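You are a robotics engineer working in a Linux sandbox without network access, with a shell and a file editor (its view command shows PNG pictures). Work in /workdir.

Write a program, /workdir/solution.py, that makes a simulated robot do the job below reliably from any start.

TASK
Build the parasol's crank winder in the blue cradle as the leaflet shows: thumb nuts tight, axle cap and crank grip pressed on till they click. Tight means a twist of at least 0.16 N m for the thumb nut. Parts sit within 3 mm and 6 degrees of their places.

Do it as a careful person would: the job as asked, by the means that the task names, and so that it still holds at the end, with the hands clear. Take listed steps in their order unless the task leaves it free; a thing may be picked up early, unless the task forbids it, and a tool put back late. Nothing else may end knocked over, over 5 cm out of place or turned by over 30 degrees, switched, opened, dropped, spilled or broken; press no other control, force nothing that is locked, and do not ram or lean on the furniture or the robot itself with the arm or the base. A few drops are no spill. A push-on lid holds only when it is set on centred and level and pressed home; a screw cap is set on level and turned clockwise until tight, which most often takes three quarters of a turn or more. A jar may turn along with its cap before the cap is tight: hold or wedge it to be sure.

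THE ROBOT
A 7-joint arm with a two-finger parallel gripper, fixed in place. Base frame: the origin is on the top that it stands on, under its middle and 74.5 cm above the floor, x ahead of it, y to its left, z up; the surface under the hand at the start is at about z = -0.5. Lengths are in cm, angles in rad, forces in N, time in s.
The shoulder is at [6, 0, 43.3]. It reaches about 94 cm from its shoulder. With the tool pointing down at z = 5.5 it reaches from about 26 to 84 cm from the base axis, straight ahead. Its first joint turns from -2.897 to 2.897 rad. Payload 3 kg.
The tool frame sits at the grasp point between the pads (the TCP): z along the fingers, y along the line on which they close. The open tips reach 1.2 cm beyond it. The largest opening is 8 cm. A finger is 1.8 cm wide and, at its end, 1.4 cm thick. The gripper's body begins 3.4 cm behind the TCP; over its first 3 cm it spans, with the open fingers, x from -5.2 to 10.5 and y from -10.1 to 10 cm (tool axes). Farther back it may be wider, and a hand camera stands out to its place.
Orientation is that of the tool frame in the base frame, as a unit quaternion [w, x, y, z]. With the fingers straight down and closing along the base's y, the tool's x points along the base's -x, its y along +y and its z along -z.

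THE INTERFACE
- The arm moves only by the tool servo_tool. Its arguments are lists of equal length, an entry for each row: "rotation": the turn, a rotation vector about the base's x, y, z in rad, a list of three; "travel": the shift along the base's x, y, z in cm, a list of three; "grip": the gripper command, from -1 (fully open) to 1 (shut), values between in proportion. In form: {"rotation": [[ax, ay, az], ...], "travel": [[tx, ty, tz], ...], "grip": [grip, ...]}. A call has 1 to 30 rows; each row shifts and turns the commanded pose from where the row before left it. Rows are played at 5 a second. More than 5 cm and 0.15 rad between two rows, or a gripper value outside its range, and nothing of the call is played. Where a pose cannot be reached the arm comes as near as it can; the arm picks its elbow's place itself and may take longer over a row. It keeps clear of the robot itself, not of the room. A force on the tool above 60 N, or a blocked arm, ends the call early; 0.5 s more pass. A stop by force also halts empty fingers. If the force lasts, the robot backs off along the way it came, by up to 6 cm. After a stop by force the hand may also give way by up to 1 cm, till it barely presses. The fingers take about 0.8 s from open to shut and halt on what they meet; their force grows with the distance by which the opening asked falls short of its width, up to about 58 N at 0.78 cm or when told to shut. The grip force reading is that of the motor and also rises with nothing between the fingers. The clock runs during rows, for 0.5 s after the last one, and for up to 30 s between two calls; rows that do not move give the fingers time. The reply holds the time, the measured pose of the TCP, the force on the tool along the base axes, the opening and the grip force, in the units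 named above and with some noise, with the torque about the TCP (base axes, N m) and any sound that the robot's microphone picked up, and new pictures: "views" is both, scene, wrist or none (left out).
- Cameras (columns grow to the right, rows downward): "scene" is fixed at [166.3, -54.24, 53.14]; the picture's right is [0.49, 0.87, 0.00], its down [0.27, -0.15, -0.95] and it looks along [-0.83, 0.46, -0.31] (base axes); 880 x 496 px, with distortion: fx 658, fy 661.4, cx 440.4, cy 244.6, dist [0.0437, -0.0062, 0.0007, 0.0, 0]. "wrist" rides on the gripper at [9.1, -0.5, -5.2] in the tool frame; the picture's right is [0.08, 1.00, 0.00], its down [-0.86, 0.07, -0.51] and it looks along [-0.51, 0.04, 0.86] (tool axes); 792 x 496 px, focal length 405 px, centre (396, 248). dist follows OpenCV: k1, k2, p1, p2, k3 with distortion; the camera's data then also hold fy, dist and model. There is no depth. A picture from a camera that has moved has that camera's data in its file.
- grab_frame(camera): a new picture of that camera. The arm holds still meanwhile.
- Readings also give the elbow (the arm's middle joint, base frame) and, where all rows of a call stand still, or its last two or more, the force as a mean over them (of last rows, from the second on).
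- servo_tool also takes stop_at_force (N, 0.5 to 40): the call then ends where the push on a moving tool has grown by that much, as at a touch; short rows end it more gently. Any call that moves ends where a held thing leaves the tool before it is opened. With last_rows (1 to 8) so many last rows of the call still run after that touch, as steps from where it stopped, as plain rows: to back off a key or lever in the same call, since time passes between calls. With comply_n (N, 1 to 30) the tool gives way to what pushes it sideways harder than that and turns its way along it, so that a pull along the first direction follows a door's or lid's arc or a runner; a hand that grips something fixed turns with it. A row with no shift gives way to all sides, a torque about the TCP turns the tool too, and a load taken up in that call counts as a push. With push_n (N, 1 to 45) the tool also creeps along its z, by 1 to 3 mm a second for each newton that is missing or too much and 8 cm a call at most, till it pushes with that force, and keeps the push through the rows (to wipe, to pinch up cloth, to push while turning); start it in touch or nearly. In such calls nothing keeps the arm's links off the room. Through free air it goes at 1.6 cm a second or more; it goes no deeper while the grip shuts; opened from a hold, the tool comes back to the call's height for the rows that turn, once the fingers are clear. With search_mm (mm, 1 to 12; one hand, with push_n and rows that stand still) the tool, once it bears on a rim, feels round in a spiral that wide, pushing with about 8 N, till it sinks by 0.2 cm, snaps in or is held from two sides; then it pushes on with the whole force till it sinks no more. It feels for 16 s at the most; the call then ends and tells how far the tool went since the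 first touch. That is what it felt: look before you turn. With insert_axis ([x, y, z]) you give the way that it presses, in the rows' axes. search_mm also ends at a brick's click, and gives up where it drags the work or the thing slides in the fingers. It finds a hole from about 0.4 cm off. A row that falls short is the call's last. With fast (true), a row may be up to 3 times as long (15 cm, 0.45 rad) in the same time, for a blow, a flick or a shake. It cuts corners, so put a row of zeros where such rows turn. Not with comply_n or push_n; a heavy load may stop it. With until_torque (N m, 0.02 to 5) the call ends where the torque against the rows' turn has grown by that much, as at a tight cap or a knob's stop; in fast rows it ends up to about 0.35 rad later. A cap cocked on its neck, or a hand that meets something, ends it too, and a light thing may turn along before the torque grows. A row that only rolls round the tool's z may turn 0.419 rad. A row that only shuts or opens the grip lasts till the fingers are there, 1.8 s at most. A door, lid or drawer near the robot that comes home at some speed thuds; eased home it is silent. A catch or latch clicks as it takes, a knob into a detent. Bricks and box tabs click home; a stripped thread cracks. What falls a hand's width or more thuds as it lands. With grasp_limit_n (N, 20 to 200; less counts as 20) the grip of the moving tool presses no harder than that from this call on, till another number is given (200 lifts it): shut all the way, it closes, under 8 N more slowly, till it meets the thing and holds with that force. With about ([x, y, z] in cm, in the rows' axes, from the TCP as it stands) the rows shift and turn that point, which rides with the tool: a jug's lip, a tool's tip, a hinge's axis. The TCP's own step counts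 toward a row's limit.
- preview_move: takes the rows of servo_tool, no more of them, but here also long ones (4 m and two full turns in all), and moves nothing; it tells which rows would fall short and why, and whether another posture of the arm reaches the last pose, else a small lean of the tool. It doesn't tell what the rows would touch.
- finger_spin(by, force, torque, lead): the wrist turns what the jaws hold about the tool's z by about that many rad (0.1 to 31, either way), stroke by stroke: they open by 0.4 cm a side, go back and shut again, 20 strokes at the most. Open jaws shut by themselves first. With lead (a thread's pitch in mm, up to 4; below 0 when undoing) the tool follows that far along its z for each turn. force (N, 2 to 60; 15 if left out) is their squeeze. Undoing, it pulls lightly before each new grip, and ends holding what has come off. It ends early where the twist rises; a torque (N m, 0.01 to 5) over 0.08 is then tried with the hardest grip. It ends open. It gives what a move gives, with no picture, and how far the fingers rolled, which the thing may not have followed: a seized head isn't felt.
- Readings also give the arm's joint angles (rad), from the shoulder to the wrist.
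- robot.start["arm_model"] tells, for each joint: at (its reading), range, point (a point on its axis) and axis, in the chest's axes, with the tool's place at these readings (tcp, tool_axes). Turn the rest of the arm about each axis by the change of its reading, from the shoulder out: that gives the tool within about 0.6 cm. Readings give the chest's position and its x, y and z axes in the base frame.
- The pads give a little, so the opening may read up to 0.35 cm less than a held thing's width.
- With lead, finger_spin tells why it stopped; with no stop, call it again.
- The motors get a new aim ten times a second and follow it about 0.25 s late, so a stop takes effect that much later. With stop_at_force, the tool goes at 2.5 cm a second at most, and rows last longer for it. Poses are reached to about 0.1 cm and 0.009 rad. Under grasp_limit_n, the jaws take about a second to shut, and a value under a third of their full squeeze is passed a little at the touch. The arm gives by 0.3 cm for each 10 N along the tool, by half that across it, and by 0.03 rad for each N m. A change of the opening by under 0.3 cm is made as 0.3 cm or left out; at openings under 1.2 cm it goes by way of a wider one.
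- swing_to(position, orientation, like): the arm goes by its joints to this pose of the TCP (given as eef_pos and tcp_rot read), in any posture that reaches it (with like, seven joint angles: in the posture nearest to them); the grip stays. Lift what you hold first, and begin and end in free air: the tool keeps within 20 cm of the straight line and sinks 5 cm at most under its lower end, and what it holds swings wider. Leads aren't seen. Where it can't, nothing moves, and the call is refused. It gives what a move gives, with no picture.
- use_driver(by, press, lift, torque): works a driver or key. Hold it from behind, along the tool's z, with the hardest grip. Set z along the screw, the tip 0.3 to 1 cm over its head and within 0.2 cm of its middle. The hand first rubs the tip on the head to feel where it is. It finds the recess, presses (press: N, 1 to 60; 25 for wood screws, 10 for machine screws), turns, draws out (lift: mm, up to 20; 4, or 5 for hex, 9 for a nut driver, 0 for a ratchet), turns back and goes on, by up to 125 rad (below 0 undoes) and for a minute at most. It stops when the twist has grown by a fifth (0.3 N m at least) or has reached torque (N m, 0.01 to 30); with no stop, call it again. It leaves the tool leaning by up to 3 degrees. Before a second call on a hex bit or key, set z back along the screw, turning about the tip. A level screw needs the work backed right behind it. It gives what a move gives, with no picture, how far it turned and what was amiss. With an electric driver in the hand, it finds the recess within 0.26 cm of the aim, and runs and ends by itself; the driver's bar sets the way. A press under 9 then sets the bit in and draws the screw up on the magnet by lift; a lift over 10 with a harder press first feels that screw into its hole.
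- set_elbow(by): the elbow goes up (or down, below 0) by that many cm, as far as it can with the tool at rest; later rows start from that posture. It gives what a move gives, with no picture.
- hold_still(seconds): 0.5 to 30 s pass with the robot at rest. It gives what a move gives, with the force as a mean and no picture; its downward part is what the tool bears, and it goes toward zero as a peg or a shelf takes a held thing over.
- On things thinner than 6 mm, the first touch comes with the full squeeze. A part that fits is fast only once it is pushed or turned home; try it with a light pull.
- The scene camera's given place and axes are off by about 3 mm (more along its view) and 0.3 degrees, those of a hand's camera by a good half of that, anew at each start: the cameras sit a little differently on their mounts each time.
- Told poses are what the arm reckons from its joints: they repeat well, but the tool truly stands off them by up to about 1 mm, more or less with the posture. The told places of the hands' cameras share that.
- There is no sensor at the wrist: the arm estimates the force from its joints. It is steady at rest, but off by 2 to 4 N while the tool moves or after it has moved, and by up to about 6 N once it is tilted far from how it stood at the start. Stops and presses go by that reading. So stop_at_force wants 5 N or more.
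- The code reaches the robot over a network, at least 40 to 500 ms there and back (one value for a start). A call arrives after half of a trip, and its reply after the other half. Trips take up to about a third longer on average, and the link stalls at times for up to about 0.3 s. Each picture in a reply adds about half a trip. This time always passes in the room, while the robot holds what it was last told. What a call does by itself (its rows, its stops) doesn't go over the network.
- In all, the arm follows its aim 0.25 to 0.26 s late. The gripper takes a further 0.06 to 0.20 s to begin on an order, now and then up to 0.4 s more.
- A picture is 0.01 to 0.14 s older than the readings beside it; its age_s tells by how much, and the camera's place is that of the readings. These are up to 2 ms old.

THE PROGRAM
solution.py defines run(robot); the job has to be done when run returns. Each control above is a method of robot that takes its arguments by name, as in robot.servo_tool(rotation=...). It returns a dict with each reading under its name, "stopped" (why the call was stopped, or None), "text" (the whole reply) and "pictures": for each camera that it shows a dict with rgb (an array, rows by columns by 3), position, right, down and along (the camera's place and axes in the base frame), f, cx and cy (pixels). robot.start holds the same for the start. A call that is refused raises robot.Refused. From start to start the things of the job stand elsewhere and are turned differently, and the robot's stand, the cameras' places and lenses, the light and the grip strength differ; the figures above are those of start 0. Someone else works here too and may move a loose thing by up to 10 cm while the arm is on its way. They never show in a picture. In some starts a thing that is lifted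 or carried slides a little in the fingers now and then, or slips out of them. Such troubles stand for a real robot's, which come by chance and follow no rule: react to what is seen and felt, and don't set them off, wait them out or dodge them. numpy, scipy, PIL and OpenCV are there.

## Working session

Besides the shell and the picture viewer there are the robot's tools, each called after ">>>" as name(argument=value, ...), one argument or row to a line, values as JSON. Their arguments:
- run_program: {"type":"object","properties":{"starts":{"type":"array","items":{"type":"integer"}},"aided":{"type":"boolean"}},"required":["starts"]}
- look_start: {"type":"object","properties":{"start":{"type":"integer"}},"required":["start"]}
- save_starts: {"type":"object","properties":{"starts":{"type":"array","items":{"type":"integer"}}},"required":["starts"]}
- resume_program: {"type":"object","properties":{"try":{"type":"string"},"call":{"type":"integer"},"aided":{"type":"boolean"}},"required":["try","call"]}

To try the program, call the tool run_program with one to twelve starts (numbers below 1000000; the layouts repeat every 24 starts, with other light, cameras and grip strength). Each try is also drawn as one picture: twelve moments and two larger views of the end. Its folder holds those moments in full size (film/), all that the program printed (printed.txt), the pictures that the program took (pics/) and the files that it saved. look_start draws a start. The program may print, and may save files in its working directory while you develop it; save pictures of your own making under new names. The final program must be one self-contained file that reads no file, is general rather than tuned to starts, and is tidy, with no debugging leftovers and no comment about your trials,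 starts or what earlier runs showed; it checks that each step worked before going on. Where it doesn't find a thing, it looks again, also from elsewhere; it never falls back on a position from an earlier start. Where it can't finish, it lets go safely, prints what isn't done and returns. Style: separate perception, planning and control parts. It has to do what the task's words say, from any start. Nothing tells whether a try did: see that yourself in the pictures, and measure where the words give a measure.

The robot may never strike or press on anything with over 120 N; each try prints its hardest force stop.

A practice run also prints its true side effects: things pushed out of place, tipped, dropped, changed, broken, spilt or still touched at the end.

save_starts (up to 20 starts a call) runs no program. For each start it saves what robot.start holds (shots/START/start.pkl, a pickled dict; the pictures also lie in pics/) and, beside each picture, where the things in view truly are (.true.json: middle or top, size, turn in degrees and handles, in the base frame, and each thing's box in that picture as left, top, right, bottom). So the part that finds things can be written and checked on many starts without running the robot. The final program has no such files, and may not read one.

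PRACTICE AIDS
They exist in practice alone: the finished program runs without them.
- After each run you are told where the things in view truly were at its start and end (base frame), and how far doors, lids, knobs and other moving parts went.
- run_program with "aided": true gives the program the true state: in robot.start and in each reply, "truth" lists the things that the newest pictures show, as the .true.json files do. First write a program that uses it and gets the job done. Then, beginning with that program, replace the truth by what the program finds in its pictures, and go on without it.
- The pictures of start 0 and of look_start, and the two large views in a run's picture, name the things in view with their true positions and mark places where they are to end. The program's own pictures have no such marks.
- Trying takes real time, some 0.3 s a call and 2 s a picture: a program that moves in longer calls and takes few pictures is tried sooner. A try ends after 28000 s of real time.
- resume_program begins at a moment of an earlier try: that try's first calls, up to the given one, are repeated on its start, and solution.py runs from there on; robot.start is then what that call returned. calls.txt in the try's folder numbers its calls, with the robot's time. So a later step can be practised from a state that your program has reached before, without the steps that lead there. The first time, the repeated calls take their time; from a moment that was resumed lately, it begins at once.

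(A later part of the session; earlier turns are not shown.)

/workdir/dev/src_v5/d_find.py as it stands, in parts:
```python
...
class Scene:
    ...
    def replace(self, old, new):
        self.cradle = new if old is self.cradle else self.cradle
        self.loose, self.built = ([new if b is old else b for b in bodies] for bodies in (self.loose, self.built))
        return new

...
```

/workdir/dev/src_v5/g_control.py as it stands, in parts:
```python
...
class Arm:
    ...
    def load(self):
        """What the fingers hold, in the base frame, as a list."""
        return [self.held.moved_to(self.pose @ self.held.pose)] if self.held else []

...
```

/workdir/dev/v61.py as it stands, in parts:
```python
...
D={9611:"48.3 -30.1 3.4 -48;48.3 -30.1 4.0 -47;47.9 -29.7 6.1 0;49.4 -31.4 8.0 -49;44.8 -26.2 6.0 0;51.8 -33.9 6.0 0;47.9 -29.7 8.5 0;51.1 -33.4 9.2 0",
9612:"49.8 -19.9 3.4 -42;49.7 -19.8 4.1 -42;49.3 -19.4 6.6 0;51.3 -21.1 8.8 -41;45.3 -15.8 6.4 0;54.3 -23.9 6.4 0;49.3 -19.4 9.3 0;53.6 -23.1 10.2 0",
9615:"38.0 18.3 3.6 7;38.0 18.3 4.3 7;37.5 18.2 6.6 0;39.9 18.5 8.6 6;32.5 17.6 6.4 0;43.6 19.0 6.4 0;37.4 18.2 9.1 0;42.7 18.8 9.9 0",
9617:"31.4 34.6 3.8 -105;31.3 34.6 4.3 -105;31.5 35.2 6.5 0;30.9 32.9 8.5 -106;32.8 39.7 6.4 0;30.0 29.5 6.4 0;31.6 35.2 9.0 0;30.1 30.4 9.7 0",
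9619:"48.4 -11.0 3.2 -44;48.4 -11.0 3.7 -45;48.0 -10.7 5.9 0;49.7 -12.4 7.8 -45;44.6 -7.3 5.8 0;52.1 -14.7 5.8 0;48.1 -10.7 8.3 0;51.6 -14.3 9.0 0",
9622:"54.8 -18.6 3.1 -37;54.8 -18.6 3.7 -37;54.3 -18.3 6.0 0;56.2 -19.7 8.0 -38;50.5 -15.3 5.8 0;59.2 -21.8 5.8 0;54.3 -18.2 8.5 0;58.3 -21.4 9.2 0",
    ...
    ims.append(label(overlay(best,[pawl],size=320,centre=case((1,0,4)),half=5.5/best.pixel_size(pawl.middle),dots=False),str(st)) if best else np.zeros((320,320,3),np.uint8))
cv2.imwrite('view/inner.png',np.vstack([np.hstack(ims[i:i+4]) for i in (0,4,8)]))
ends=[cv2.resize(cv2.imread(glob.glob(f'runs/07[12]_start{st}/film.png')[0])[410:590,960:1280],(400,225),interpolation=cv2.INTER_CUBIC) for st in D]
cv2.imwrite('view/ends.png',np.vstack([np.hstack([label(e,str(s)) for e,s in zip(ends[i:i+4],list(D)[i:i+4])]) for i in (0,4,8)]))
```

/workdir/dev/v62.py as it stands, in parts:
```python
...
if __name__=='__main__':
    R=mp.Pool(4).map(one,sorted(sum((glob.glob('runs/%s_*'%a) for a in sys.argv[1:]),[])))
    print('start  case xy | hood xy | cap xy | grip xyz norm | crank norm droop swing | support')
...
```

```bash
cd /workdir && cat src/h_job.py src/i_build.py
```

```text
# ======================================================================================
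# The job: looking about
# ======================================================================================

SEARCH_ORDER = (HOOD, CASE, BLOCK, BUSH, CAP, PAWL, SPOOL, GRIP, NUT, RATCHET, CRANK, AXLE)


class Scout:
    """Moves the hand about the table without touching anything, and keeps the scene up to date."""

    def __init__(self, robot):
        self.arm, self.planner, self.scene = Arm(robot), GraspPlanner(robot.start), Scene()
        self.places = []  # there is table between these points
        self.last_seen = None  # where a thing was that has since gone missing
        self._relief = None, None

    def relief(self, but=()):
        bodies = self.scene.bodies(but)
        if self._relief[0] != bodies:
            self._relief = bodies, Relief(self.scene.table, bodies)
        return self._relief[1]

    def go(self, goal):
        """Takes the tool to a pose by a clear route, slowly where that is tight; gives whether there was one."""
        arm, planner, relief, hull = self.arm, self.planner, self.relief(), self.arm.hull
        load = arm.held(arm.held.shape.bulk) if arm.held else hull[:0]
        low = planner.low_routes(arm.aim, goal, relief, hull, load, arm.slide) if arm.held else ()
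        high = planner.routes(arm.aim, goal, relief, hull)
        for route in itertools.chain(itertools.islice(low, 3), itertools.islice(high, 10)):
            if arm.reaches(route):
                swept = [np.r_[pose(hull), pose(load) - UP * (arm.slide - SLIDE)] for pose in [arm.aim, *route]]
                tight = relief.clearance(np.array(swept)) < 1
                for gently, leg in itertools.groupby(zip(tight[:-1] | tight[1:], route), key=lambda pair: pair[0]):
                    arm.move([pose for _, pose in leg], gently)
                self.keep_posture()
                return True
        return False

    def in_free_air(self):
        return self.relief().clearance(self.arm.pose(self.arm.hull) + 8 * cone(-UP, 50 * DEG)[:, None]).min() > 0

    def keep_posture(self):
        """Keeps the elbow up, as the routes are planned for, where there is room to do so."""
        arm = self.arm
        if arm.twisted and self.relief().clearance(arm.pose(arm.hull) - 3 * UP) > 0:
            arm.raise_elbow()
            if arm.twisted and self.in_free_air():
                bearing, _, _, turn = self.planner.kinematics.unroll(arm.aim)[:4]
                arm.untwist(bearing, np.pi - turn)

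    def creep_up(self):
        """Raises the hand bit by bit, as far as the joints let it each time, till the posture can be mended."""
        arm = self.arm
        for _ in range(30):
            if self.in_free_air() or arm.pose.t[2] > self.scene.table + 25:
                break
            arm.follow([arm.pose.shifted(2 * UP)], stop_at_force=14)
        self.keep_posture()

    def travel(self, goal):
        self.travel_to_any([goal])

    def travel_to_any(self, goals):
        """Takes the tool to the first of these poses that a route leads to; gives that pose."""
        for k, goal in enumerate(goals):
            if self.go(goal) or (k == 0 and self.withdraw() and self.go(goal)):
                return goal
        raise Trouble("no clear route was found")

    def withdraw(self):
        """Lifts the hand well clear of everything; gives whether it got there."""
        kinematics = self.planner.kinematics
        bearing = kinematics.polar(self.arm.aim.t)[0]
        rests = [kinematics.roll_up([bearing, radius, self.scene.table + height, np.pi, 0, 0])
                 for height in (30, 18) for radius in (40, 32, 50)]
        if not self.arm.cramped and any(map(self.go, rests)):
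            return True
        self.creep_up()
        return any(map(self.go, rests))

    def look_at(self, point, distance, avoid=(), side=None, **wishes):
        """A wrist picture of a point, or None if there is no place to take it from."""
        arm = self.arm
        side = np.arctan2(arm.aim.R[1, 0], arm.aim.R[0, 0]) if side is None else side
        poses = self.planner.viewpoints(point, distance, arm.camera, self.relief(), arm.hull, side, avoid, **wishes)
        return arm.look() if any(self.go(pose) for pose in itertools.islice(poses, 8)) else None

    def look_around(self, point, distance, count, views=(), **wishes):
        """Adds pictures of a point from other sides to those given, until there are `count`."""
        views = list(views)
        for _ in range(count - len(views)):
            view = self.look_at(point, distance, [view.pose.t for view in views], **wishes)
            views += [view] if view else []
        return views

    def look_closely(self, body):
        """Pictures of a thing from two sides, with the fingers wide open."""
        self.arm.width = FULL_OPENING
        return self.look_around(body.middle, 12 + 1.2 * body.radius, 2, lowest=6)

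    def overview(self):
        """Finds the cradle and the leaflet from high above; gives the pictures taken."""
        arm, scene, kinematics = self.arm, self.scene, self.planner.kinematics
        afar = arm.look_from_afar()
        hints = [kinematics.polar(pose.t) for pose, _, _ in blue_patches(afar, scene.table + PLATE_TOP)]
        for bearing in [b for b, radius in hints if 25 < radius < 80] + [0, 0.9, -0.9, 1.8, -1.8]:
            poses = [kinematics.roll_up([bearing + 0.3 * k, 36, 42, np.pi + 0.25 * k, 0, 0]) for k in (-1, 0, 1)]
            views = [arm.look() for pose in poses if self.go(pose)]
            if views:
                seat_camera(views, sideways=True)
                cradle = find_cradle(views, scene.table)
                leaflet = cradle and find_leaflet([*views, afar], cradle)
                if leaflet:
                    scene.cradle, scene.leaflet = cradle, leaflet
                    return views
        raise Trouble("the cradle and the leaflet were not found")

    def circle_cradle(self):
        """Looks at the cradle from close by and from all round; gives the pictures."""
        scene = self.scene
        bearing = self.planner.kinematics.polar(scene.cradle.middle)[0]
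        stations = ((90, 22, 35), (135, 30, 15), (180, 22, 35), (270, 22, 35), (360, 22, 35))
        views = [self.look_at(scene.cradle.middle, distance, side=bearing + side * DEG, lowest=14, slant=slant * DEG)
                 for side, distance, slant in stations]
        views = [view for view in views if view]
        scene.cradle = find_cradle(views, TABLE_GUESS) or scene.cradle
        scene.leaflet = refine_leaflet(scene.leaflet, views)
        return views

    def measure_cradle(self, views):
        """Fixes the cradle's exact place, with its y axis toward the leaflet, and the camera's seat."""
        scene = self.scene
        cradle = calibrate(scene.cradle, views)
        note("cradle", 1.0, cradle.pose.t, cradle.scale, pp(self.arm.mount.error))
        flipped = cradle.pose.R[:, 0] @ scene.leaflet.pose.R[:, 0] < 0
        scene.cradle = cradle.moved_to(cradle.pose @ Pose.at(yaw=np.pi * flipped))
        scene.leaflet = refine_leaflet(scene.leaflet, views)

    def possible(self, points):
        """Which points a part could lie at: on the table, at whose back the leaflet stands, and in reach."""
        leaflet = self.scene.leaflet
        radius = np.linalg.norm((points - self.planner.kinematics.shoulder)[..., :2], axis=-1)
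        across, depth, _ = np.moveaxis(leaflet.pose.inv(points), -1, 0)
        on_table = (depth < 15) & (depth > -58) & (np.abs(across) < 60)
        off_leaflet = (depth < -1) | (np.abs(across) > LEAFLET.high[0] * leaflet.scale + 1)
        off_platform = ((points < Relief.PLATFORM.low) | (points > Relief.PLATFORM.high))[..., :2].any(-1)
        return (radius < 92) & on_table & off_leaflet & off_platform

    def scan(self, centre, reach, sample):
        """Pictures that between them show the table round a point; `sample` is any wrist picture."""
        marks = np.arange(-reach, reach + 1, 3.0)
        points = np.array([(centre[0] + x, centre[1] + y, self.scene.table) for x in marks for y in marks
                           if np.hypot(x, y) <= reach])
        points = points[self.possible(points) & (self.relief().clearance(points[:, None] + 2.5 * UP) > 0)]
        poses = self.planner.tour(points, sample, self.relief(), self.arm.hull, self.arm.aim)
        return [self.arm.look() for pose in poses if self.go(pose)]

    def missing(self):
        """The shapes of which fewer are known than the job has."""
        wanted = [BLOCK] + [step.shape for step in STEPS]
        known = [body.shape for body in self.scene.bodies() + self.arm.load]
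        return [shape for shape in SEARCH_ORDER for _ in range(wanted.count(shape) - known.count(shape))]

    def search(self, views, centre, reach, kind=Search):
        """Adds the missing things that these views show; gives whether all are known now."""
        scene = self.scene
        search = kind(views, scene, centre, reach, self.possible)
        for shape in self.missing():
            stands = [Body(AXLE, block.pose.shifted(BLOCK_FLOOR * block.scale), block.scale)
                      for block in scene.loose if block.shape is BLOCK and shape is AXLE]
            fit = None if any(map(scene.admits, stands)) else search.find(shape)
            note("search", kind.__name__, nm(shape), fit and (fit.score, pp(fit.body.pose)) or len(stands) or None)
            scene.loose += [fit.body] if fit else filter(scene.admits, stands)
        return not self.missing()

    def survey(self):
        """Finds the cradle and all the parts round it."""
        views = self.overview()
        views += self.circle_cradle()
        centre = self.scene.cradle.middle
        views += self.scan(centre, 50, views[0])
        self.measure_cradle(views)
        if not self.search(views, centre, 60):
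            views += self.scan(centre, 70, views[0])
            if not self.search(views, centre, 80):
                self.search(views, centre, 14, FallenSearch)
        self.places = self.scene.table_outline()
        return True

    def seek(self):
        """Looks for what is missing: round the place where it was last seen, then farther and farther off."""
        centre = self.scene.cradle.middle
        near, self.last_seen = centre if self.last_seen is None else np.r_[self.last_seen[:2], centre[2]], None
        if not self.missing():
            return
        self.arm.width = FULL_OPENING
        views = self.look_around(near, 27, 3, lowest=14)
        if views and (self.search(views, near, 25) or self.search(views, near, 14, FallenSearch)):
            return
        views += [self.arm.look()]
        views += self.scan(near, 30, views[-1])
        if self.search(views, near, 40):
            return
        if self.search(self.look_around(centre, 22, 4, lowest=12) or views, centre, 14, FallenSearch):
            return
        if not self.search(views + self.scan(centre, 70, views[-1]), centre, 80):
            self.scene.mirages = []

    def forget(self, *bodies):
        for body in bodies:
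            note("forget", nm(body.shape))
            self.scene.loose.remove(body)
            self.last_seen = body.middle

    def notice_moves(self, view):
        """Forgets the loose things that a picture should show but doesn't."""
        for body in list(self.scene.loose):
            others = self.scene.around(body)
            shown = view.shows(body(body.shape.bulk), [*others, *view.blockers]).mean()
            if (shown > 0.8 and view.pixel_size(body.middle) < 0.09 and paint_share(body, [view], others) < 0.1
                    and Fit(body, [view], LYING, others).support < 0.35):
                self.forget(body)

    def locate(self, shape):
        """A loose part, measured from close by, and the pictures that show it."""
        scene = self.scene
        if self.last_seen is not None or all(body.shape is not shape for body in scene.loose):
            self.seek()
        body = next((body for body in reversed(scene.loose) if body.shape is shape), None)
        if not body:
            raise Trouble("it was not found")
        views = self.look_closely(body)
        block = next((b for b in scene.loose if b.shape is BLOCK and flat_distance(b.middle, body.middle) < 1), None)
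        if views and block and shape is AXLE:
            block = scene.replace(block, measure(block, views, scene.around(block)).body)
            fit, least, doubted = measure_axle(block, views, scene.around(body)), 0.22, [block, body]
        else:
            fit, doubted = views and measure(body, views, scene.around(body)), [body]
            least = 0.27 if shape.paint == "pale" else 0.33
        note("measure", *(fit and (fit.score, fit.support, "moved", (fit.body.middle - body.middle).round(2), "tilt", fit.body.tilt / DEG, "low", fit.body.lowest - scene.table)))
        if not fit or fit.score < least:
            self.forget(*doubted)
            scene.mirages.append(body)
            raise Trouble("it is not where it was seen")
        body = scene.replace(body, fit.body)
        for view in views:
            self.notice_moves(view)
        if self.last_seen is not None:
            raise Trouble("something near it has moved")
        return body, views

    def refresh(self, shape, views):
        """Measures a part of the winder, or the cradle, anew."""
        body = self.scene.fixed(shape)
        play = dict(turn=0.02 * len(views), tilt=0.02) if shape is CRANK else dict(turn=0.005)
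        freedom = leeway(shift=0.04 * len(views), height=0.02 * len(views), **play)
        options = dict(others=self.scene.around(body), tolerances=(4, 3, 2, 1.2, 0.8, 0.6))
        fit = Fit(body, views, freedom, **options)
        if shape is CRANK and (len(views) > 1 or fit.support < 0.35):
            swung = [body.moved_to(body.pose.turned(UP * turn * DEG)) for turn in range(-15, 16, 3)]
            fit = best_fit(swung, views, freedom, **options)
        note("  host", nm(shape), fit.support, fit.count, pp(body.pose.inv @ fit.body.pose))
        if fit.support > 0.35:
            self.scene.replace(body, fit.body)
# ======================================================================================
# The job: building
# ======================================================================================

NUT_PITCH = 0.1
NUT_TORQUE_WANTED, NUT_TORQUE_LEAST = 0.22, 0.18
HOOD_SET_BACK = 0.12  # within its play on the studs, so that the axle leans against the crank's droop
GRIP_OFFSETS_ALLOWED = (0.13, 0.16, 0.19, 0.22)  # at first, and after each nudge
TRIES = 14


class Builder(Scout):
    """Fits the parts one by one, checks each, and tries again where something went wrong."""

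    def __init__(self, robot):
        super().__init__(robot)
        self.bad_grasps = []  # tool poses at which taking a part has failed

    def step_for(self, shape):
        return next(step for step in STEPS[len(self.scene.built):] if step.shape is shape)
< truncated lines 285-363 >
...  def lower(self, depth):
        """Lowers the held part until it touches, by little more than this depth, and leaves it there."""
        arm, scene = self.arm, self.scene
        arm.feel(arm.aim.shifted(-(depth + 0.3) * UP), 8)
        body = self.release()
        note("down", (0.0, 0.0, body.lowest - scene.table))
        scene.replace(body, body.moved_to(body.pose.shifted(UP * (scene.table - body.lowest))))

    def put_down(self, tools):
        """Sets the held part on the table, at the first of these tool poses that can be got to."""
        height = self.arm.slide + 0.3
        self.travel_to_any(tool.shifted(height * UP) for tool in tools)
        self.lower(height)

    def put_aside(self, body, views):
        """Moves or turns a part so that it is easier to take."""
        plan = self.choose(body, self.ways_aside(body, self.planner.any_grasps(body, self.relief([body]))))
        if not plan:
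            self.scene.loose.sort(key=lambda other: other is not body)  # so that its twin is tried next
            raise Trouble("the fingers can't get at it")
        grasp, goal = plan
        note("aside", pp(grasp.hold), "tilt", angle_between((body.pose @ grasp.hold).axis, -UP) / DEG, pp(goal))
        self.take(body, grasp, views)
        self.put_down([goal @ grasp.hold])

    def clear_cradle(self):
        """Gives whether no part lies against the cradle, where the winder would bar the way to it; else moves one."""
        self.empty_hand()
        if not any(map(self.scene.against_cradle, self.scene.loose)):
            return True
        self.scene.loose.sort(key=self.scene.against_cradle)
        self.put_aside(*self.locate(self.scene.loose[-1].shape))
        return False

    def empty_hand(self):
        """After a mishap: sets down what is still held, or remembers where it was lost."""
        arm = self.arm
        if arm.held and arm.set_width(0) < arm.EMPTY:
            self.last_seen, arm.held = arm.pose.t, None
        if not arm.held:
            return
        body, grasp = arm.load[0], Grasp(arm.held.pose.inv, arm.opening, 0, 0)
        if arm.hold_lost and not self.relief().beneath(body(body.shape.bulk)).any():
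            self.lower(body.lowest - self.scene.table)
            return
        arm.slide = max(arm.slide, min(body.radius, 6))  # there is no telling how it hangs now
        handy = (goal @ grasp.hold for _, goal in self.ways_aside(body, [grasp]))
        anyhow = self.planner.lettings_go(body, arm.hull, np.array(self.places), self.relief())
        self.put_down(itertools.islice(itertools.chain(handy, anyhow), 12))

    def line_up(self, step, turn):
        """Brings the held part just over its guide, by a picture of both; gives the tool's pose at the seat."""
        arm, entry = self.arm, step.entry * self.scene.scale

        def seated():
            return self.seat(step) @ Pose.at(yaw=turn) @ arm.held.pose.inv

        for _ in range(3):
            self.travel(seated().shifted(UP * (entry + SLIDE + 0.8)))
            view, expected = arm.look(), seated()
            fit = measure_held(arm.load[0], view, self.scene.built)
            note("held", fit.support, fit.count, pp(arm.pose.inv @ fit.body.pose @ arm.held.pose.inv))
            if fit.support < 0.2:
                break
            arm.held, view.blockers[1] = fit.body.moved_to(arm.pose.inv @ fit.body.pose), fit.body
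            if arm.hold_lost:
                raise Trouble("it has slid too far in the fingers")
            self.refresh(step.host, [view])
            if np.linalg.norm(expected.step_to(seated()), axis=1) @ (1, 3) < 0.5:
                arm.settle(seated().shifted(UP * (entry + 0.3)))
                return seated()
        raise Trouble("it keeps shifting in the fingers")

    def insert(self, step, goal):
        """Lowers the held part along its guide as far as it goes by a light push."""
        arm, scale = self.arm, self.scene.scale
        turn = goal.yaw - self.seat(step).yaw
        for twist in np.array([0, 0, 15, -15, 30] if step.shape in (SPOOL, RATCHET, CRANK) else [0, 0]) * DEG:
            tool = self.line_up(step, turn + twist)
            drop = self.planner.drop(step, tool, self.relief(), arm.opening)
            bottom, enough = tool.shifted(UP * (drop or -0.5)), tool.t[2] + drop + step.short * scale + 0.28
            arm.feel(bottom, 10)
            note("lowered", (arm.pose.t - tool.t).round(2), "drop", drop, arm.clicked)
            if arm.pose.t[2] > enough:
                if step.host is not CRANK or arm.pose.t[2] > tool.t[2] + step.entry * scale - 0.4:
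                    arm.feel_for_hole()
                note("searched", (arm.pose.t - tool.t).round(2))
                arm.feel(Pose(tool.R, [*arm.aim.t[:2], bottom.t[2]]), 25)
                note("pushed", (arm.pose.t - tool.t).round(2), arm.clicked)
            if arm.pose.t[2] <= enough:
                if twist:
                    axle = self.seat(step).t
                    arm.move([arm.aim.turned(-UP * angle, axle) for angle in (twist + np.sign(twist) * 5 * DEG, twist)])
                return
        raise Trouble("it does not go on")

    def screw(self, step, nut):
        """Runs a nut down its stud and tightens it."""
        arm, kinematics, seat = self.arm, self.planner.kinematics, self.seat(step)
        arm.width, pitch, gap = 2.2 * nut.scale + 0.75, NUT_PITCH * nut.scale, max(nut.pose.t[2] - seat.t[2], 0)
        poses = [kinematics.roll_up([*kinematics.polar(seat.t), seat.t[2] + 1.45, turn, 0, 0])
                 for turn in kinematics.mid_turn - np.arange(-5.5, 6) * arm.ROLL]
        clear = self.planner.assess(poses, self.relief([nut]), hand_points(arm.width))[1] > 0
        stroke = max(np.split(np.flatnonzero(clear), np.flatnonzero(np.diff(np.flatnonzero(clear)) > 1) + 1), key=len)
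        if len(stroke) < 8:
            raise Trouble("there is no room to turn it")
        start, advance = poses[stroke[0]].shifted(UP * gap), pitch * (len(stroke) - 1) * arm.ROLL / (2 * np.pi)
        self.travel(hover_over(start, nut))
        arm.move([start], gently=True)
        arm.settle(start, within=0.05, tries=2)
        twirls = int(min(gap, step.short * nut.scale) / advance) + 1
        for _ in range(twirls):
            arm.twirl(len(stroke) - 1, gap / twirls)
        note("twirled", gap, len(stroke))
        nut, borne = self.scene.replace(nut, nut.moved_to(seat)), [0.0]
        while len(borne) < 12 and max(borne) < NUT_TORQUE_WANTED:
            borne.append(arm.tighten(NUT_TORQUE_WANTED))
        arm.follow([hover_over(arm.aim, nut)], stride=1.0)
        if max(borne) < NUT_TORQUE_LEAST:
            raise Trouble("it has not come tight")
        print(f"{step.name}: it is tight, at {max(borne):.2f} N m")
        return nut

    def press(self, step, body):
        """Presses a part home with the fingertips."""
        arm, top = self.arm, self.seat(step).t + UP * (body.shape.high[2] * body.scale + 1.2)
        tools = [Pose(pointing_down(yaw * DEG), top) for yaw in range(0, 360, 15)]
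        width = 2.05 * body.scale if body.shape is BUSH else 0  # on the rim of a bush, else on the middle
        tool = min(tools, key=lambda tool: self.planner.rate([tool], self.relief([body]), width)
                   + 0.05 * np.linalg.norm(arm.aim.step_to(tool)[1]))
        self.travel(tool.shifted(UP * (step.entry + 0.7)))
        arm.set_width(width)
        arm.move([tool.shifted(UP * max(step.short + 0.4, body.pose.t[2] - self.seat(step).t[2] + 0.3))], gently=True)
        arm.settle(arm.aim, within=0.05, tries=3)
        arm.feel(tool, 6)
        arm.push_down(tool.t[2] if body.shape is BUSH else -np.inf)
        note("press", (arm.pose.t - tool.t).round(2), arm.clicked or body.shape is BUSH)
        arm.follow([tool.shifted(UP * (step.entry + 0.5))], stride=1.0)

    def click_on(self, step, body):
        """Presses a part till it has clicked, a few times if need be."""
        for _ in range(3):
            if not self.arm.clicked:
                self.press(step, body)
        print(f"{step.name}:", "it has clicked" if self.arm.clicked else "no click was heard")

    def on_guide(self, step, body, views):
        """The best fit of a part at any height on its guide."""
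        guesses = [body.moved_to(self.seat(step).shifted(UP * z)) for z in np.arange(0, step.entry + 0.2, 0.2)]
        return pin_down(guesses, views, 0.3, self.scene.around(body), leeway(height=0.3, tilt=0.03))

    def seek(self):
        """Looks for what is missing, and first whether the part whose turn it is has ended up on its guide."""
        step = STEPS[len(self.scene.built)]
        body = Body(step.shape, self.seat(step), self.scene.scale)
        if step.shape in self.missing() and (self.last_seen is None or flat_distance(self.last_seen, body.middle) < 8):
            views = self.look_closely(body)
            fit = views and self.on_guide(step, body, views)
            note("guide", fit and (fit.score, fit.support, pp(body.pose.inv @ fit.body.pose)))
            if fit and fit.support > 0.45 and fit.score > 0.33:
                self.scene.loose.append(fit.body)
        super().seek()

    def check(self, step, body):
        """Looks at a fitted part from two sides, and counts it as built if it sits."""
        scene, views = self.scene, self.look_closely(body)
        if not views:
            raise Trouble("it can't be seen from close by")
        self.refresh(step.host, views)
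        if step.shape is CAP:
            self.refresh(CRANK, views)
        seat, fit = self.seat(step), self.on_guide(step, body, views)
        home = Fit(body.moved_to(seat), views, leeway(shift=0.05, height=0.05, turn=0.02), scene.around(body))
        note("check", home.score, home.support, pp(seat.inv @ home.body.pose), "free", fit.score, pp(seat.inv @ fit.body.pose))
        if fit.support < home.support + 0.05 or fit.score < 0.2:
            fit = home
        body = scene.replace(body, fit.body)
        if fit.score < 0.28 or not self.sits(step, body, step.short * (1 if self.arm.clicked else 0.15)):
            raise Trouble("it does not sit in its place")
        scene.loose.remove(body)
        scene.built.append(body if body.shape is CRANK else body.moved_to(Pose.at(*body.pose.t, body.pose.yaw)))

    def grip_offset(self):
        """Measures how far the grip stands off its place as seen from above, by the thumb nut beneath it."""
        scene, case = self.scene, self.scene.fixed(CASE)
        grip, nut = scene.fixed(GRIP), [body for body in scene.built if body.shape is NUT][-1]
        views = self.look_around(grip.pose.t, 16, 2, side=case.pose.yaw)
        if not views:
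            raise Trouble("it can't be seen from close by")
        self.refresh(CRANK, views)
        grip, nut = [scene.replace(body, measure_fitted(body, views, scene.around(body))) for body in (grip, nut)]
        place = nut.middle + case.pose.R[:, 0] * case.scale * (AXLE_AT[0] + CRANK_THROW - STUDS_AT[1][0])
        note("offset", ((grip.middle - place) @ case.pose.R)[:2].round(2))
        return (grip.middle - place) * (1, 1, 0)

    def nudge_grip(self, shift):
        """Takes the grip between the fingers and shifts it a little."""
        arm, scene, grip = self.arm, self.scene, self.scene.fixed(GRIP)
        grasps = self.planner.grasps(grip, self.relief([grip]), holds(grip, scene.table, STEPS[-1].pinches[0].on(grip)))
        if not grasps:
            raise Trouble("the fingers can't get at its grip")
        tool, arm.width = grip.pose @ grasps[0].hold, grasps[0].opening
        self.travel(hover_over(tool, grip))
        arm.move([tool], gently=True)
        arm.set_width(0)
        arm.settle(tool.shifted(shift), within=0.04, tries=2)
        arm.set_width(FULL_OPENING)
        arm.follow([hover_over(arm.aim, grip)], stride=1.0)
        scene.replace(grip, grip.moved_to(grip.pose.shifted(shift)))

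    def straighten_crank(self):
        """Nudges the crank within its play until its grip stands over its place; gives whether it does."""
        for allowed in GRIP_OFFSETS_ALLOWED:
            offset = self.grip_offset()
            if np.linalg.norm(offset) < allowed:
                return True
            self.nudge_grip(-offset)
        return False

    def attempt(self, step):
        """Fits a part if it can be taken straight to its seat, else makes it easier to take; gives whether it is on."""
        self.empty_hand()
        if self.arm.twisted:
            self.withdraw()
        body, views = self.locate(step.shape)
        if not self.sits(step, body, step.short):
            plan = self.choose(body, self.planner.fittings(step, body, self.seat(step), self.relief([body])))
            if not plan:
                self.put_aside(body, views)
                return False
            grasp, goal = plan
            note("direct", pp(grasp.hold), "tilt", angle_between((body.pose @ grasp.hold).axis, -UP) / DEG, pp(goal))
            self.take(body, grasp, views)
            self.insert(step, goal)
            if step.shape in (BUSH, CAP):
                self.arm.feel(self.arm.aim.shifted(-2 * UP), 16)
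            if step.shape is HOOD:
                self.arm.settle(self.arm.pose.shifted(-HOOD_SET_BACK * goal.R[:, 0]), tries=2)
            body = self.release()
        if step.shape is NUT:
            body = self.screw(step, body)
        elif step.shape is BUSH:
            self.press(step, body)
        elif step.short:
            self.click_on(step, body)
        self.check(step, body)
        return True

    def persist(self, name, attempt, *arguments, tries=TRIES):
        """Repeats an attempt until it tells that it is done."""
        for _ in range(tries):
            note("=====", name, self.places and dump(self))
            try:
                if attempt(*arguments):
                    return
            except (Trouble, self.arm.robot.Refused) as trouble:
                print(f"{name}: {trouble}")
        raise Trouble(f"gave up on the {name}")

    def build(self):
        self.persist("survey", self.survey)
        with contextlib.suppress(Trouble):
            self.persist("clearing of the cradle", self.clear_cradle)
        for step in STEPS[len(self.scene.built):]:
            self.arm.clicked = False
            self.persist(step.name, self.attempt, step)
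        self.persist("crank's turn", self.straighten_crank, tries=3)

    def leave(self):
        """Sets down whatever is still held, and draws the hand back."""
        self.empty_hand()
        return self.withdraw()


def run(robot):
    builder = Builder(robot)
    try:
        builder.build()
        print("The winder is built.")
    except Exception as trouble:  # whatever went wrong, the hand is to end empty and clear
        print(f"Stopped: {trouble}. Not fitted:", [step.name for step in STEPS[len(builder.scene.built):]])
    with contextlib.suppress(Trouble):
        builder.persist("withdrawal", builder.leave)
```

View /workdir/runs/076_start12000/film.png

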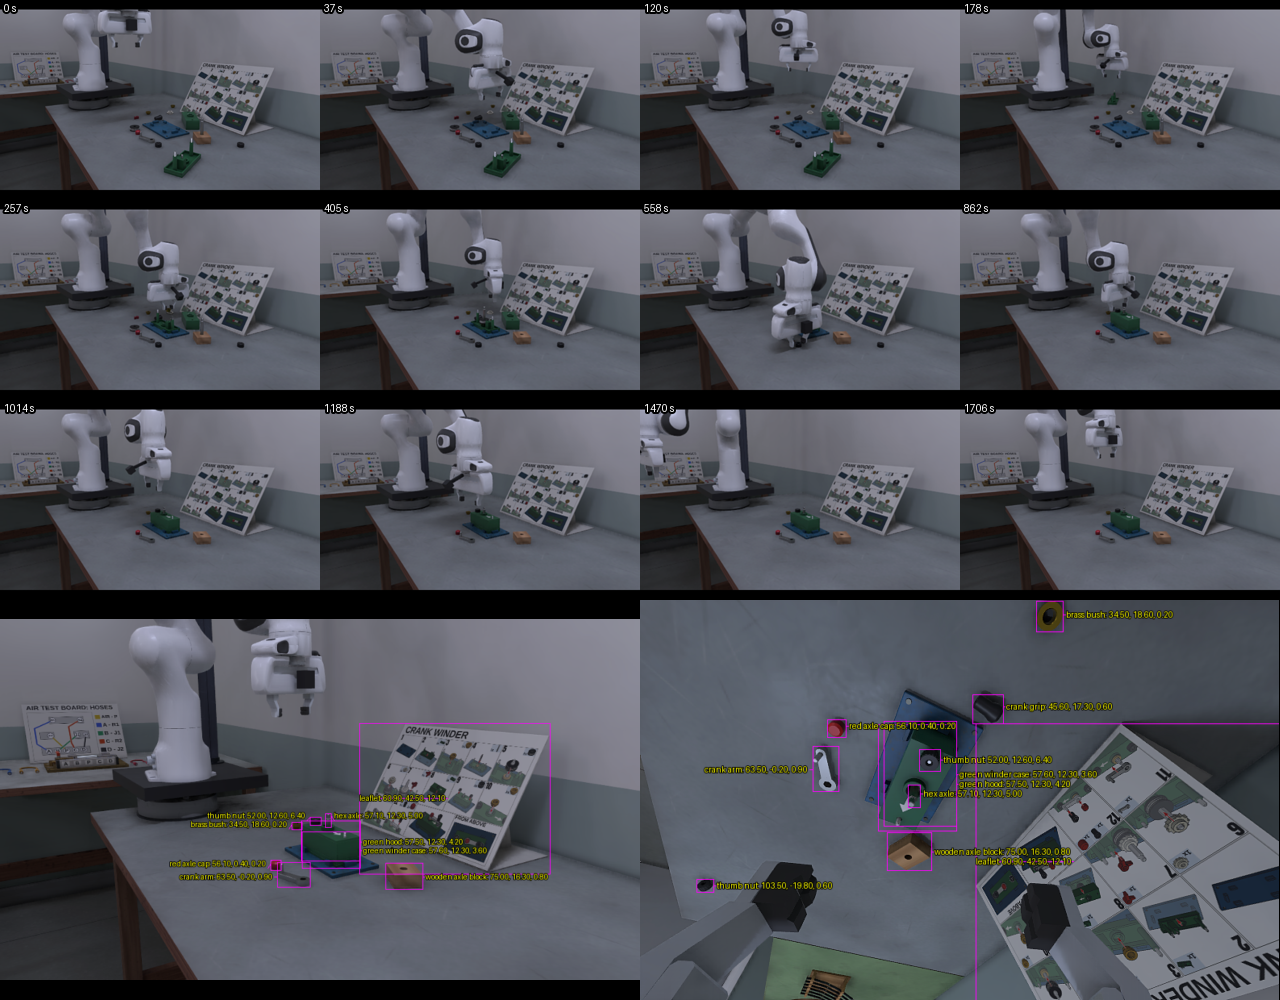

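```bash
cd /workdir && head -3 runs/076_start12000/calls.txt | cut -c1-200; awk 'NR>470 && NR<580' runs/076_start12000/calls.txt | cut -c1-120 | grep -E " (8[89][0-9]|9[0-7][0-9])(\.[0-9]+)? s" | head -70; ls runs/076_start12000/pics | grep json | wc -l
```

```text
1 0.1 s grab_frame
2 0.4 s grab_frame
3 1.0 s preview_move
540 882.9 s grab_frame
541 883.4 s preview_move
542 885.3 s servo_tool
543 885.5 s grab_frame
544 885.8 s preview_move
545 888.1 s servo_tool
546 888.3 s grab_frame
547 888.6 s preview_move
548 893.1 s servo_tool
549 893.3 s grab_frame
550 893.6 s preview_move
551 897.1 s servo_tool
552 897.3 s grab_frame
553 897.6 s preview_move
554 898.9 s servo_tool
555 899.1 s grab_frame
556 902.5 s preview_move
557 905.2 s servo_tool
558 905.4 s grab_frame
559 905.8 s preview_move
560 912.5 s servo_tool
561 915.0 s servo_tool
562 916.9 s set_elbow
563 917.0 s grab_frame
564 917.5 s preview_move
565 920.8 s servo_tool
566 921.0 s grab_frame
567 921.5 s preview_move
568 924.8 s servo_tool
569 925.0 s grab_frame
570 927.8 s preview_move
571 930.5 s servo_tool
572 931.9 s set_elbow
573 932.1 s grab_frame
574 932.4 s preview_move
575 934.6 s servo_tool
576 934.8 s grab_frame
577 935.1 s preview_move
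578 938.0 s servo_tool
579 938.2 s grab_frame
272
```

```bash
cd /workdir && sed -i "s|sorted(sum((glob.glob('runs/%s_\*'%a) for a in sys.argv\[1:\]),\[\]))|sorted(d for a in sys.argv[1:] for d in glob.glob('runs/%s_*'%a) if 'is built' in open(d+'/printed.txt').read())|" dev/v62.py && OMP_NUM_THREADS=1 OPENBLAS_NUM_THREADS=1 timeout 550 python3 dev/v62.py 076; sed -n 19,100p src/i_build.py
```

```text
start  case xy | hood xy | cap xy | grip xyz norm | crank norm droop swing | support
12004 -0.4 -0.6 -0.7 -0.5 -1.7 -0.6 -0.2 0.3 -1.5 1.5 1.9 3.4 1.2 0.7 0.6
12008 -0.6 -0.6 1.0 -0.0 -0.3 -0.1 0.8 0.3 -1.6 1.8 1.8 4.4 -0.6 0.6 0.5
12014 -0.5 0.4 0.1 -1.0 0.3 -0.8 1.3 0.0 -1.7 2.2 1.5 3.6 1.0 0.6 0.6
12017 -0.0 0.0 0.1 -0.0 -1.1 0.2 0.6 0.0 -1.8 1.9 1.9 3.2 -0.3 0.7 0.6
12020 -0.2 0.5 -0.1 -0.4 -2.1 0.0 -0.9 0.0 -2.1 2.3 3.2 3.5 -0.2 0.7 0.6
mean [-0.4 -0.1  0.1 -0.4 -1.  -0.2  0.3  0.1 -1.8  2.   2.   3.6  0.2  0.7  0.6]
sd [0.2 0.5 0.6 0.4 0.9 0.4 0.8 0.1 0.2 0.3 0.6 0.4 0.7 0.1 0.1]
grip x,z ~ hood x [0.72 0.28] [-0.04 -1.75]
    def step_for(self, shape):
        return next(step for step in STEPS[len(self.scene.built):] if step.shape is shape)

    def seat(self, step):
        """Where the step's part is to stand: straight below the top of its guide."""
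        host = self.scene.fixed(step.host) or Body(step.host, self.seat(self.step_for(step.host)), self.scene.scale)
        return Pose.at(*host(step.seat + step.entry * UP), host.pose.yaw).shifted(-step.entry * host.scale * UP)

    def sits(self, step, body, short=0.0):
        """Whether a part is on its guide, and no more than `short` above its seat."""
        off, folds = self.seat(step).inv @ body.pose, body.shape.folds
        turn = wrap(off.yaw, 2 * np.pi / folds) if folds else 0
        play = 3 * DEG if body.shape in (SPOOL, RATCHET) else 0
        threaded = off.t[2] < step.entry - 0.45  # so low that it can only be round its guide
        return (np.hypot(*off.t[:2]) < (0.45 if threaded else 0.25) and -0.4 < off.t[2] < short * body.scale + 0.27
                and body.tilt < (5.5 + 8 * short) * DEG and abs(turn) < 4 * DEG + play)

    def choose(self, body, options):
        """The first grasp and goal that the robot's own check finds in reach, or None."""
        kinematics = self.planner.kinematics

        def in_reach(tool):
            return self.arm.reaches(kinematics.blend([kinematics.unroll(self.arm.aim), kinematics.unroll(tool)]))

        def untried(tool):
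            return all(np.linalg.norm(tool.step_to(bad)) > 0.4 for bad in self.bad_grasps)

        options = ((grasp, goal) for grasp, goal in options if untried(body.pose @ grasp.hold))
        for grasp, goal in itertools.islice(options, 20):
            if not in_reach(body.pose @ grasp.hold):
                self.bad_grasps.append(body.pose @ grasp.hold)
            elif in_reach(goal @ grasp.hold):
                return grasp, goal
        return None

    def take(self, body, grasp, views):
        """Looks once more from right above the part, then shuts the fingers on it."""
        arm, scene = self.arm, self.scene
        arm.width = grasp.opening
        self.bad_grasps.append(body.pose @ grasp.hold)
        self.travel(hover_over(body.pose @ grasp.hold, body))
        view = arm.look()
        self.notice_moves(view)
        if self.last_seen is not None:
            self.bad_grasps.pop()
            raise Trouble("something has moved")
        body = scene.replace(body, Fit(body, [view, view, *views], LYING, scene.around(body)).body)
        tool = body.pose @ grasp.hold
        arm.move([tool @ Pose.at(z=-0.4)], gently=True)
        arm.settle(tool @ Pose.at(z=-0.4), within=0.07, tries=2)
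        arm.feel(tool, 7)
        opening = arm.set_width(0)
        note("closed", opening, "want", grasp.width, pp(tool.inv @ arm.pose))
        if not grasp.width - 0.5 < opening < grasp.width + 0.25:
            arm.set_width(grasp.opening)
            arm.move([hover_over(tool, body)], gently=True)
            raise Trouble("the fingers did not get a proper hold")
        self.bad_grasps.pop()
        scene.loose.remove(body)
        scene.mirages = [body] if body.shape is AXLE else []
        arm.clicked, arm.held_width = False, opening
        arm.held = body.moved_to(grasp.hold.inv.shifted(arm.pose.inv(tool.t) * (1, 0, 1)))
        arm.slide = np.linalg.norm(arm.held(AXLE.high * UP)) + PAD_MIDDLE + PAD_HALF if body.shape is AXLE else SLIDE
        if body.shape is AXLE and 2 * DEG < body.tilt < UPRIGHT:  # it would bind in its block
            arm.move([tool.turned(turn_between(body.pose.axis, UP), about=body(AXLE_PIVOT))], gently=True)

    def release(self):
        """Opens the fingers and draws them back; gives the part."""
        arm, body = self.arm, self.arm.load[0]
        self.scene.loose.append(body)
        arm.held = None
        arm.set_width(arm.opening + 0.9)
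        arm.follow([hover_over(arm.aim, body)], stride=1.0)
        return body

    def ways_aside(self, body, grasps):
        """Grasps, each with a free place on the table for the part, best first."""
        step, ground, relief = self.step_for(body.shape), np.array(self.places), self.relief([body])
        return self.planner.settings_down(step, body, self.seat(step), grasps, ground, relief)

    def lower(self, depth):
        """Lowers the held part until it touches, by little more than this depth, and leaves it there."""
```

```bash
cd /workdir && sed -n 505,541p runs/076_start12000/calls.txt | tr '\n' ';'; echo; cat > dev/v63.py <<'E'
exec(open('/workdir/dev/lib.py').read())
import glob
d='runs/076_start12000'
calls=[l.split() for l in open(d+'/calls.txt')]
grabs=[c for c in calls if c[3]=='grab_frame']
fs=sorted(glob.glob(d+'/pics/*.json'),key=lambda f:int(f.split('/')[-1].split('_')[0]))
print(len(grabs),len(fs),fs[:4])
off=len(fs)-len(grabs)
for c,f in zip(grabs,fs[off:]):
    if 505<int(c[0])<545:
        p=json.load(open(f)); print(c[:2],f.split('/')[-1],p['position'],np.round(p['along'],2))
E
python3 dev/v63.py; grep -n "def low_routes" -A38 src/e_plan.py
```

```text
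505 826.1 s servo_tool;506 826.4 s grab_frame;507 826.9 s preview_move;508 828.4 s servo_tool;509 829.5 s set_elbow;510 829.7 s grab_frame;511 830.1 s preview_move;512 833.4 s servo_tool;513 835.0 s set_elbow;514 835.3 s grab_frame;515 835.7 s preview_move;516 842.4 s servo_tool;517 844.5 s servo_tool;518 845.6 s set_elbow;519 845.8 s grab_frame;520 850.2 s preview_move;521 852.1 s servo_tool;522 852.3 s grab_frame;523 852.7 s preview_move;524 859.6 s servo_tool;525 862.1 s servo_tool;526 862.2 s grab_frame;527 863.3 s preview_move;528 865.0 s servo_tool;529 866.2 s set_elbow;530 868.1 s swing_to;531 868.3 s grab_frame;532 868.7 s preview_move;533 872.0 s servo_tool;534 872.2 s grab_frame;535 872.6 s preview_move;536 876.1 s servo_tool;537 877.1 s set_elbow;538 879.0 s swing_to;539 879.2 s grab_frame;540 882.9 s grab_frame;541 883.4 s preview_move;
270 272 ['runs/076_start12000/pics/000_wrist.json', 'runs/076_start12000/pics/000_scene.json', 'runs/076_start12000/pics/001_wrist.json', 'runs/076_start12000/pics/002_scene.json']
['506', '826.4'] 552_wrist.json [62.14, 4.67, 18.22] [ 0.04  0.62 -0.78]
['510', '829.7'] 556_wrist.json [56.03, -1.86, 23.29] [ 0.02  0.62 -0.79]
['514', '835.3'] 560_wrist.json [71.92, 10.61, 23.26] [-0.62  0.02 -0.79]
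['519', '845.8'] 565_wrist.json [55.7, 26.44, 23.29] [ 0.15 -0.6  -0.79]
['522', '852.3'] 568_wrist.json [42.12, 22.23, 11.5] [ 0.49 -0.38 -0.78]
['526', '862.2'] 573_wrist.json [54.75, 19.28, 11.46] [-0.57 -0.23 -0.79]
['531', '868.3'] 578_wrist.json [61.2, 21.31, 23.47] [-0.57 -0.24 -0.79]
['534', '872.2'] 581_wrist.json [51.75, 3.38, 23.45] [-0.24  0.58 -0.78]
['539', '879.2'] 586_wrist.json [33.8, 12.81, 23.46] [ 0.57  0.24 -0.78]
['540', '882.9'] 587_wrist.json [33.8, 12.82, 23.46] [ 0.57  0.24 -0.78]
['543', '885.5'] 590_wrist.json [43.73, 18.56, 26.56] [ 0.54  0.32 -0.78]
215:    def low_routes(self, start, goal, relief, points, load, slide):
216-        """Ways to carry a load (points in the tool frame), best first: over bare table where that can be, and
217-        just so high that it stays clear if it slides down by `slide`."""
218-        kinematics, found = self.kinematics, []
219-        a, b = kinematics.unroll(start), kinematics.unroll(goal)
220-        for via in [(start.t + goal.t) / 2, *ring(11, 12, goal.t[:2])]:
221-            c = np.r_[kinematics.polar(via), b[2:]]
222-            c[3:] -= (b - a)[3:] * np.clip(1 - flat_distance(start.t, via) / 10, 0, 0.5)
223-            poses = kinematics.blend([stop * (1, 1, 0, 1, 1, 1) for stop in (a, a, c, b)], stride=1.5)
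224-            swept = np.array([pose(points) for pose in poses])
225-            carried = np.array([pose(load) for pose in poses])
226-            below = relief.beneath(carried).max(1)
227-            heights = np.maximum((relief.beneath(swept) - swept[..., 2]).max(1),
228-                                 below + slide - SLIDE * (below == 0) - carried[..., 2].min(1))
229-            heights = ndimage.maximum_filter(heights + 1.2, 3)
230-            poses = [pose.shifted(UP * (relief.table + height)) for pose, height in zip(poses, heights)]
231-            found.append((np.sum(heights + 2 * below + 4 * (below > 0)), [start, *poses, goal]))
232-        for _, poses in sorted(found, key=lambda pair: pair[0]):
233-            route = kinematics.blend([kinematics.unroll(pose) for pose in poses], stride=2.0)
234-            clearance = self.assess(route, relief, points, least_slack=-1)[1]
235-            if clearance[np.argmax(clearance > 0):].min() > 0:
236-                yield route
237-
238-    def viewpoints(self, target, distance, camera, relief, points, side=None, avoid=(), lowest=0.0, slant=32 * DEG):
239-        """Tool poses, best first, that show a point from about a distance and from a side (a yaw)."""
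240-        bearing = self.kinematics.polar(target)[0]
241-        poses, costs = [], []
242-        for turn, lean, off_axis, stretch in itertools.product(
243-                np.arange(70, 381, 15) * DEG, np.array([0, 15, 30, -15]) * DEG,
244-                np.array([12, 22, 32, 42]) * DEG, (1, 1.2, 1.5, 1.9, 2.5)):
245-            axes = rotation(-heading(bearing + np.pi / 2) * lean) @ pointing_down(bearing + turn)
246-            sight = axes @ (-np.sin(off_axis), 0, np.cos(off_axis))
247-            pose = Pose(axes, target - sight * distance * stretch - axes @ camera.t)
248-            if pose.t[2] < relief.table + lowest:
249-                continue
250-            cost = 3 * abs(lean) + 2 * abs(angle_between(sight, -UP) - slant) + 3 * np.log(stretch)
251-            cost += 0 if side is None else 0.5 * abs(wrap(bearing + turn - side))
252-            cost += sum(4 * max(0, 40 * DEG - angle_between(sight, target - eye)) for eye in avoid)
253-            poses.append(pose)
```

```bash
cd /workdir && python3 - <<'E'
import re
s=open('dev/v61.py').read()
new='''D={12019:"48.4 -11.0 3.2 -44;48.4 -10.9 3.7 -44;48.0 -10.5 5.9 0;49.6 -12.2 7.8 -44;44.6 -7.3 5.8 0;52.2 -14.7 5.8 0;48.0 -10.6 8.3 0;51.5 -14.1 9.0 0",
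12010:"56.7 24.5 3.6 5;56.6 24.5 4.2 4;56.1 24.4 6.5 0;58.6 24.7 8.5 6;51.2 24.1 6.3 0;62.2 25.0 6.3 0;56.1 24.5 9.0 0;61.3 25.0 9.8 0",
12007:"30.4 35.7 4.2 55;30.3 35.6 4.9 54;29.9 35.1 7.3 0;31.4 37.2 9.5 55;26.9 30.8 7.2 0;33.8 40.5 7.2 0;29.9 35.1 10.0 0;33.1 39.7 10.8 0",
12006:"49.7 25.3 3.2 1;49.6 25.3 3.8 1;49.1 25.3 6.2 0;51.5 25.3 8.2 2;44.0 25.1 6.0 0;55.3 25.4 6.0 0;49.1 25.3 8.7 0;54.4 25.5 9.5 0",
12003:"47.1 20.5 3.6 -126;47.1 20.6 4.2 -126;47.4 21.0 6.5 0;45.9 19.0 8.5 -128;50.4 25.0 6.4 0;43.8 16.0 6.4 0;47.4 21.0 9.1 0;44.2 16.8 9.8 0",
12013:"43.7 22.1 4.2 7;43.6 22.1 4.8 6;43.0 22.0 7.3 0;45.5 22.3 9.5 7;37.7 21.4 7.2 0;49.6 22.8 7.2 0;42.9 22.0 10.1 0;48.5 22.7 10.9 0",
12004:"47.2 22.3 3.4 2;47.1 22.3 4.1 2;46.5 22.3 6.6 0;49.0 22.3 8.7 3;41.2 22.1 6.4 0;53.1 22.5 6.4 0;46.4 22.2 9.3 0;52.0 22.5 10.1 0",
12008:"50.3 26.7 3.8 -135;50.2 26.7 4.4 -135;50.7 27.1 6.8 0;49.0 25.4 8.8 -135;54.3 30.7 6.6 0;46.3 22.8 6.6 0;50.7 27.1 9.3 0;47.0 23.4 10.0 0",
12014:"29.4 -47.0 4.1 -78;29.3 -47.0 4.8 -78;29.2 -46.3 7.3 0;29.8 -48.9 9.4 -78;28.2 -41.2 7.1 0;30.6 -52.8 7.1 0;29.2 -46.4 9.9 0;30.4 -51.8 10.7 0",
12017:"31.4 34.6 3.8 -105;31.4 34.6 4.3 -105;31.6 35.2 6.5 0;31.0 32.9 8.5 -105;32.7 39.7 6.4 0;30.1 29.4 6.4 0;31.6 35.2 8.9 0;30.3 30.3 9.7 0",
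12020:"49.8 19.4 4.1 -134;49.8 19.5 4.7 -134;50.3 19.9 7.2 0;48.6 18.1 9.4 -134;53.9 23.7 7.1 0;45.7 15.1 7.1 0;50.4 20.0 9.9 0;46.5 15.9 10.7 0"}
'''
s=re.sub(r'D=\{9611.*?"\}\n',lambda m:new,s,flags=re.S).replace('07[12]','07[56]')
s=s.replace("cv2.imwrite('view/inner.png'","ims.append(np.zeros((320,320,3),np.uint8)); D[12000]=0\ncv2.imwrite('view/inner5.png'").replace('view/ends.png','view/ends5.png')
open('dev/v64.py','w').write(s)
E
python3 dev/v64.py
```

```text
12019 mm off: [1.2, 1.3, 1.7, 0.5, 0.5, 0.3, 2.4] deg 0.0 0.0
12010 mm off: [1.0, 0.6, 2.2, 1.2, 0.9, 0.7, 1.9] deg -1.0 1.0
12007 mm off: [1.5, 1.6, 1.1, 0.8, 1.0, 1.6, 2.5] deg -1.0 0.0
12006 mm off: [1.0, 0.3, 1.1, 1.2, 0.5, 0.7, 2.0] deg 0.0 1.0
12003 mm off: [1.0, 0.7, 2.5, 0.3, 0.3, 1.2, 2.8] deg 0.0 -2.0
12013 mm off: [1.1, 0.9, 1.3, 0.5, 0.7, 2.0, 2.0] deg -1.0 0.0
12004 mm off: [1.2, 0.8, 1.2, 0.4, 0.7, 2.4, 1.6] deg 0.0 1.0
12008 mm off: [1.0, 0.6, 1.1, 0.6, 0.7, 1.2, 2.1] deg 0.0 0.0
12014 mm off: [1.2, 1.3, 1.1, 0.5, 0.5, 1.2, 1.8] deg 0.0 0.0
12017 mm off: [0.7, 1.2, 1.4, 1.0, 1.2, 0.7, 1.9] deg 0.0 0.0
12020 mm off: [1.1, 0.8, 1.2, 0.5, 0.5, 2.2, 2.5] deg 0.0 0.0
```

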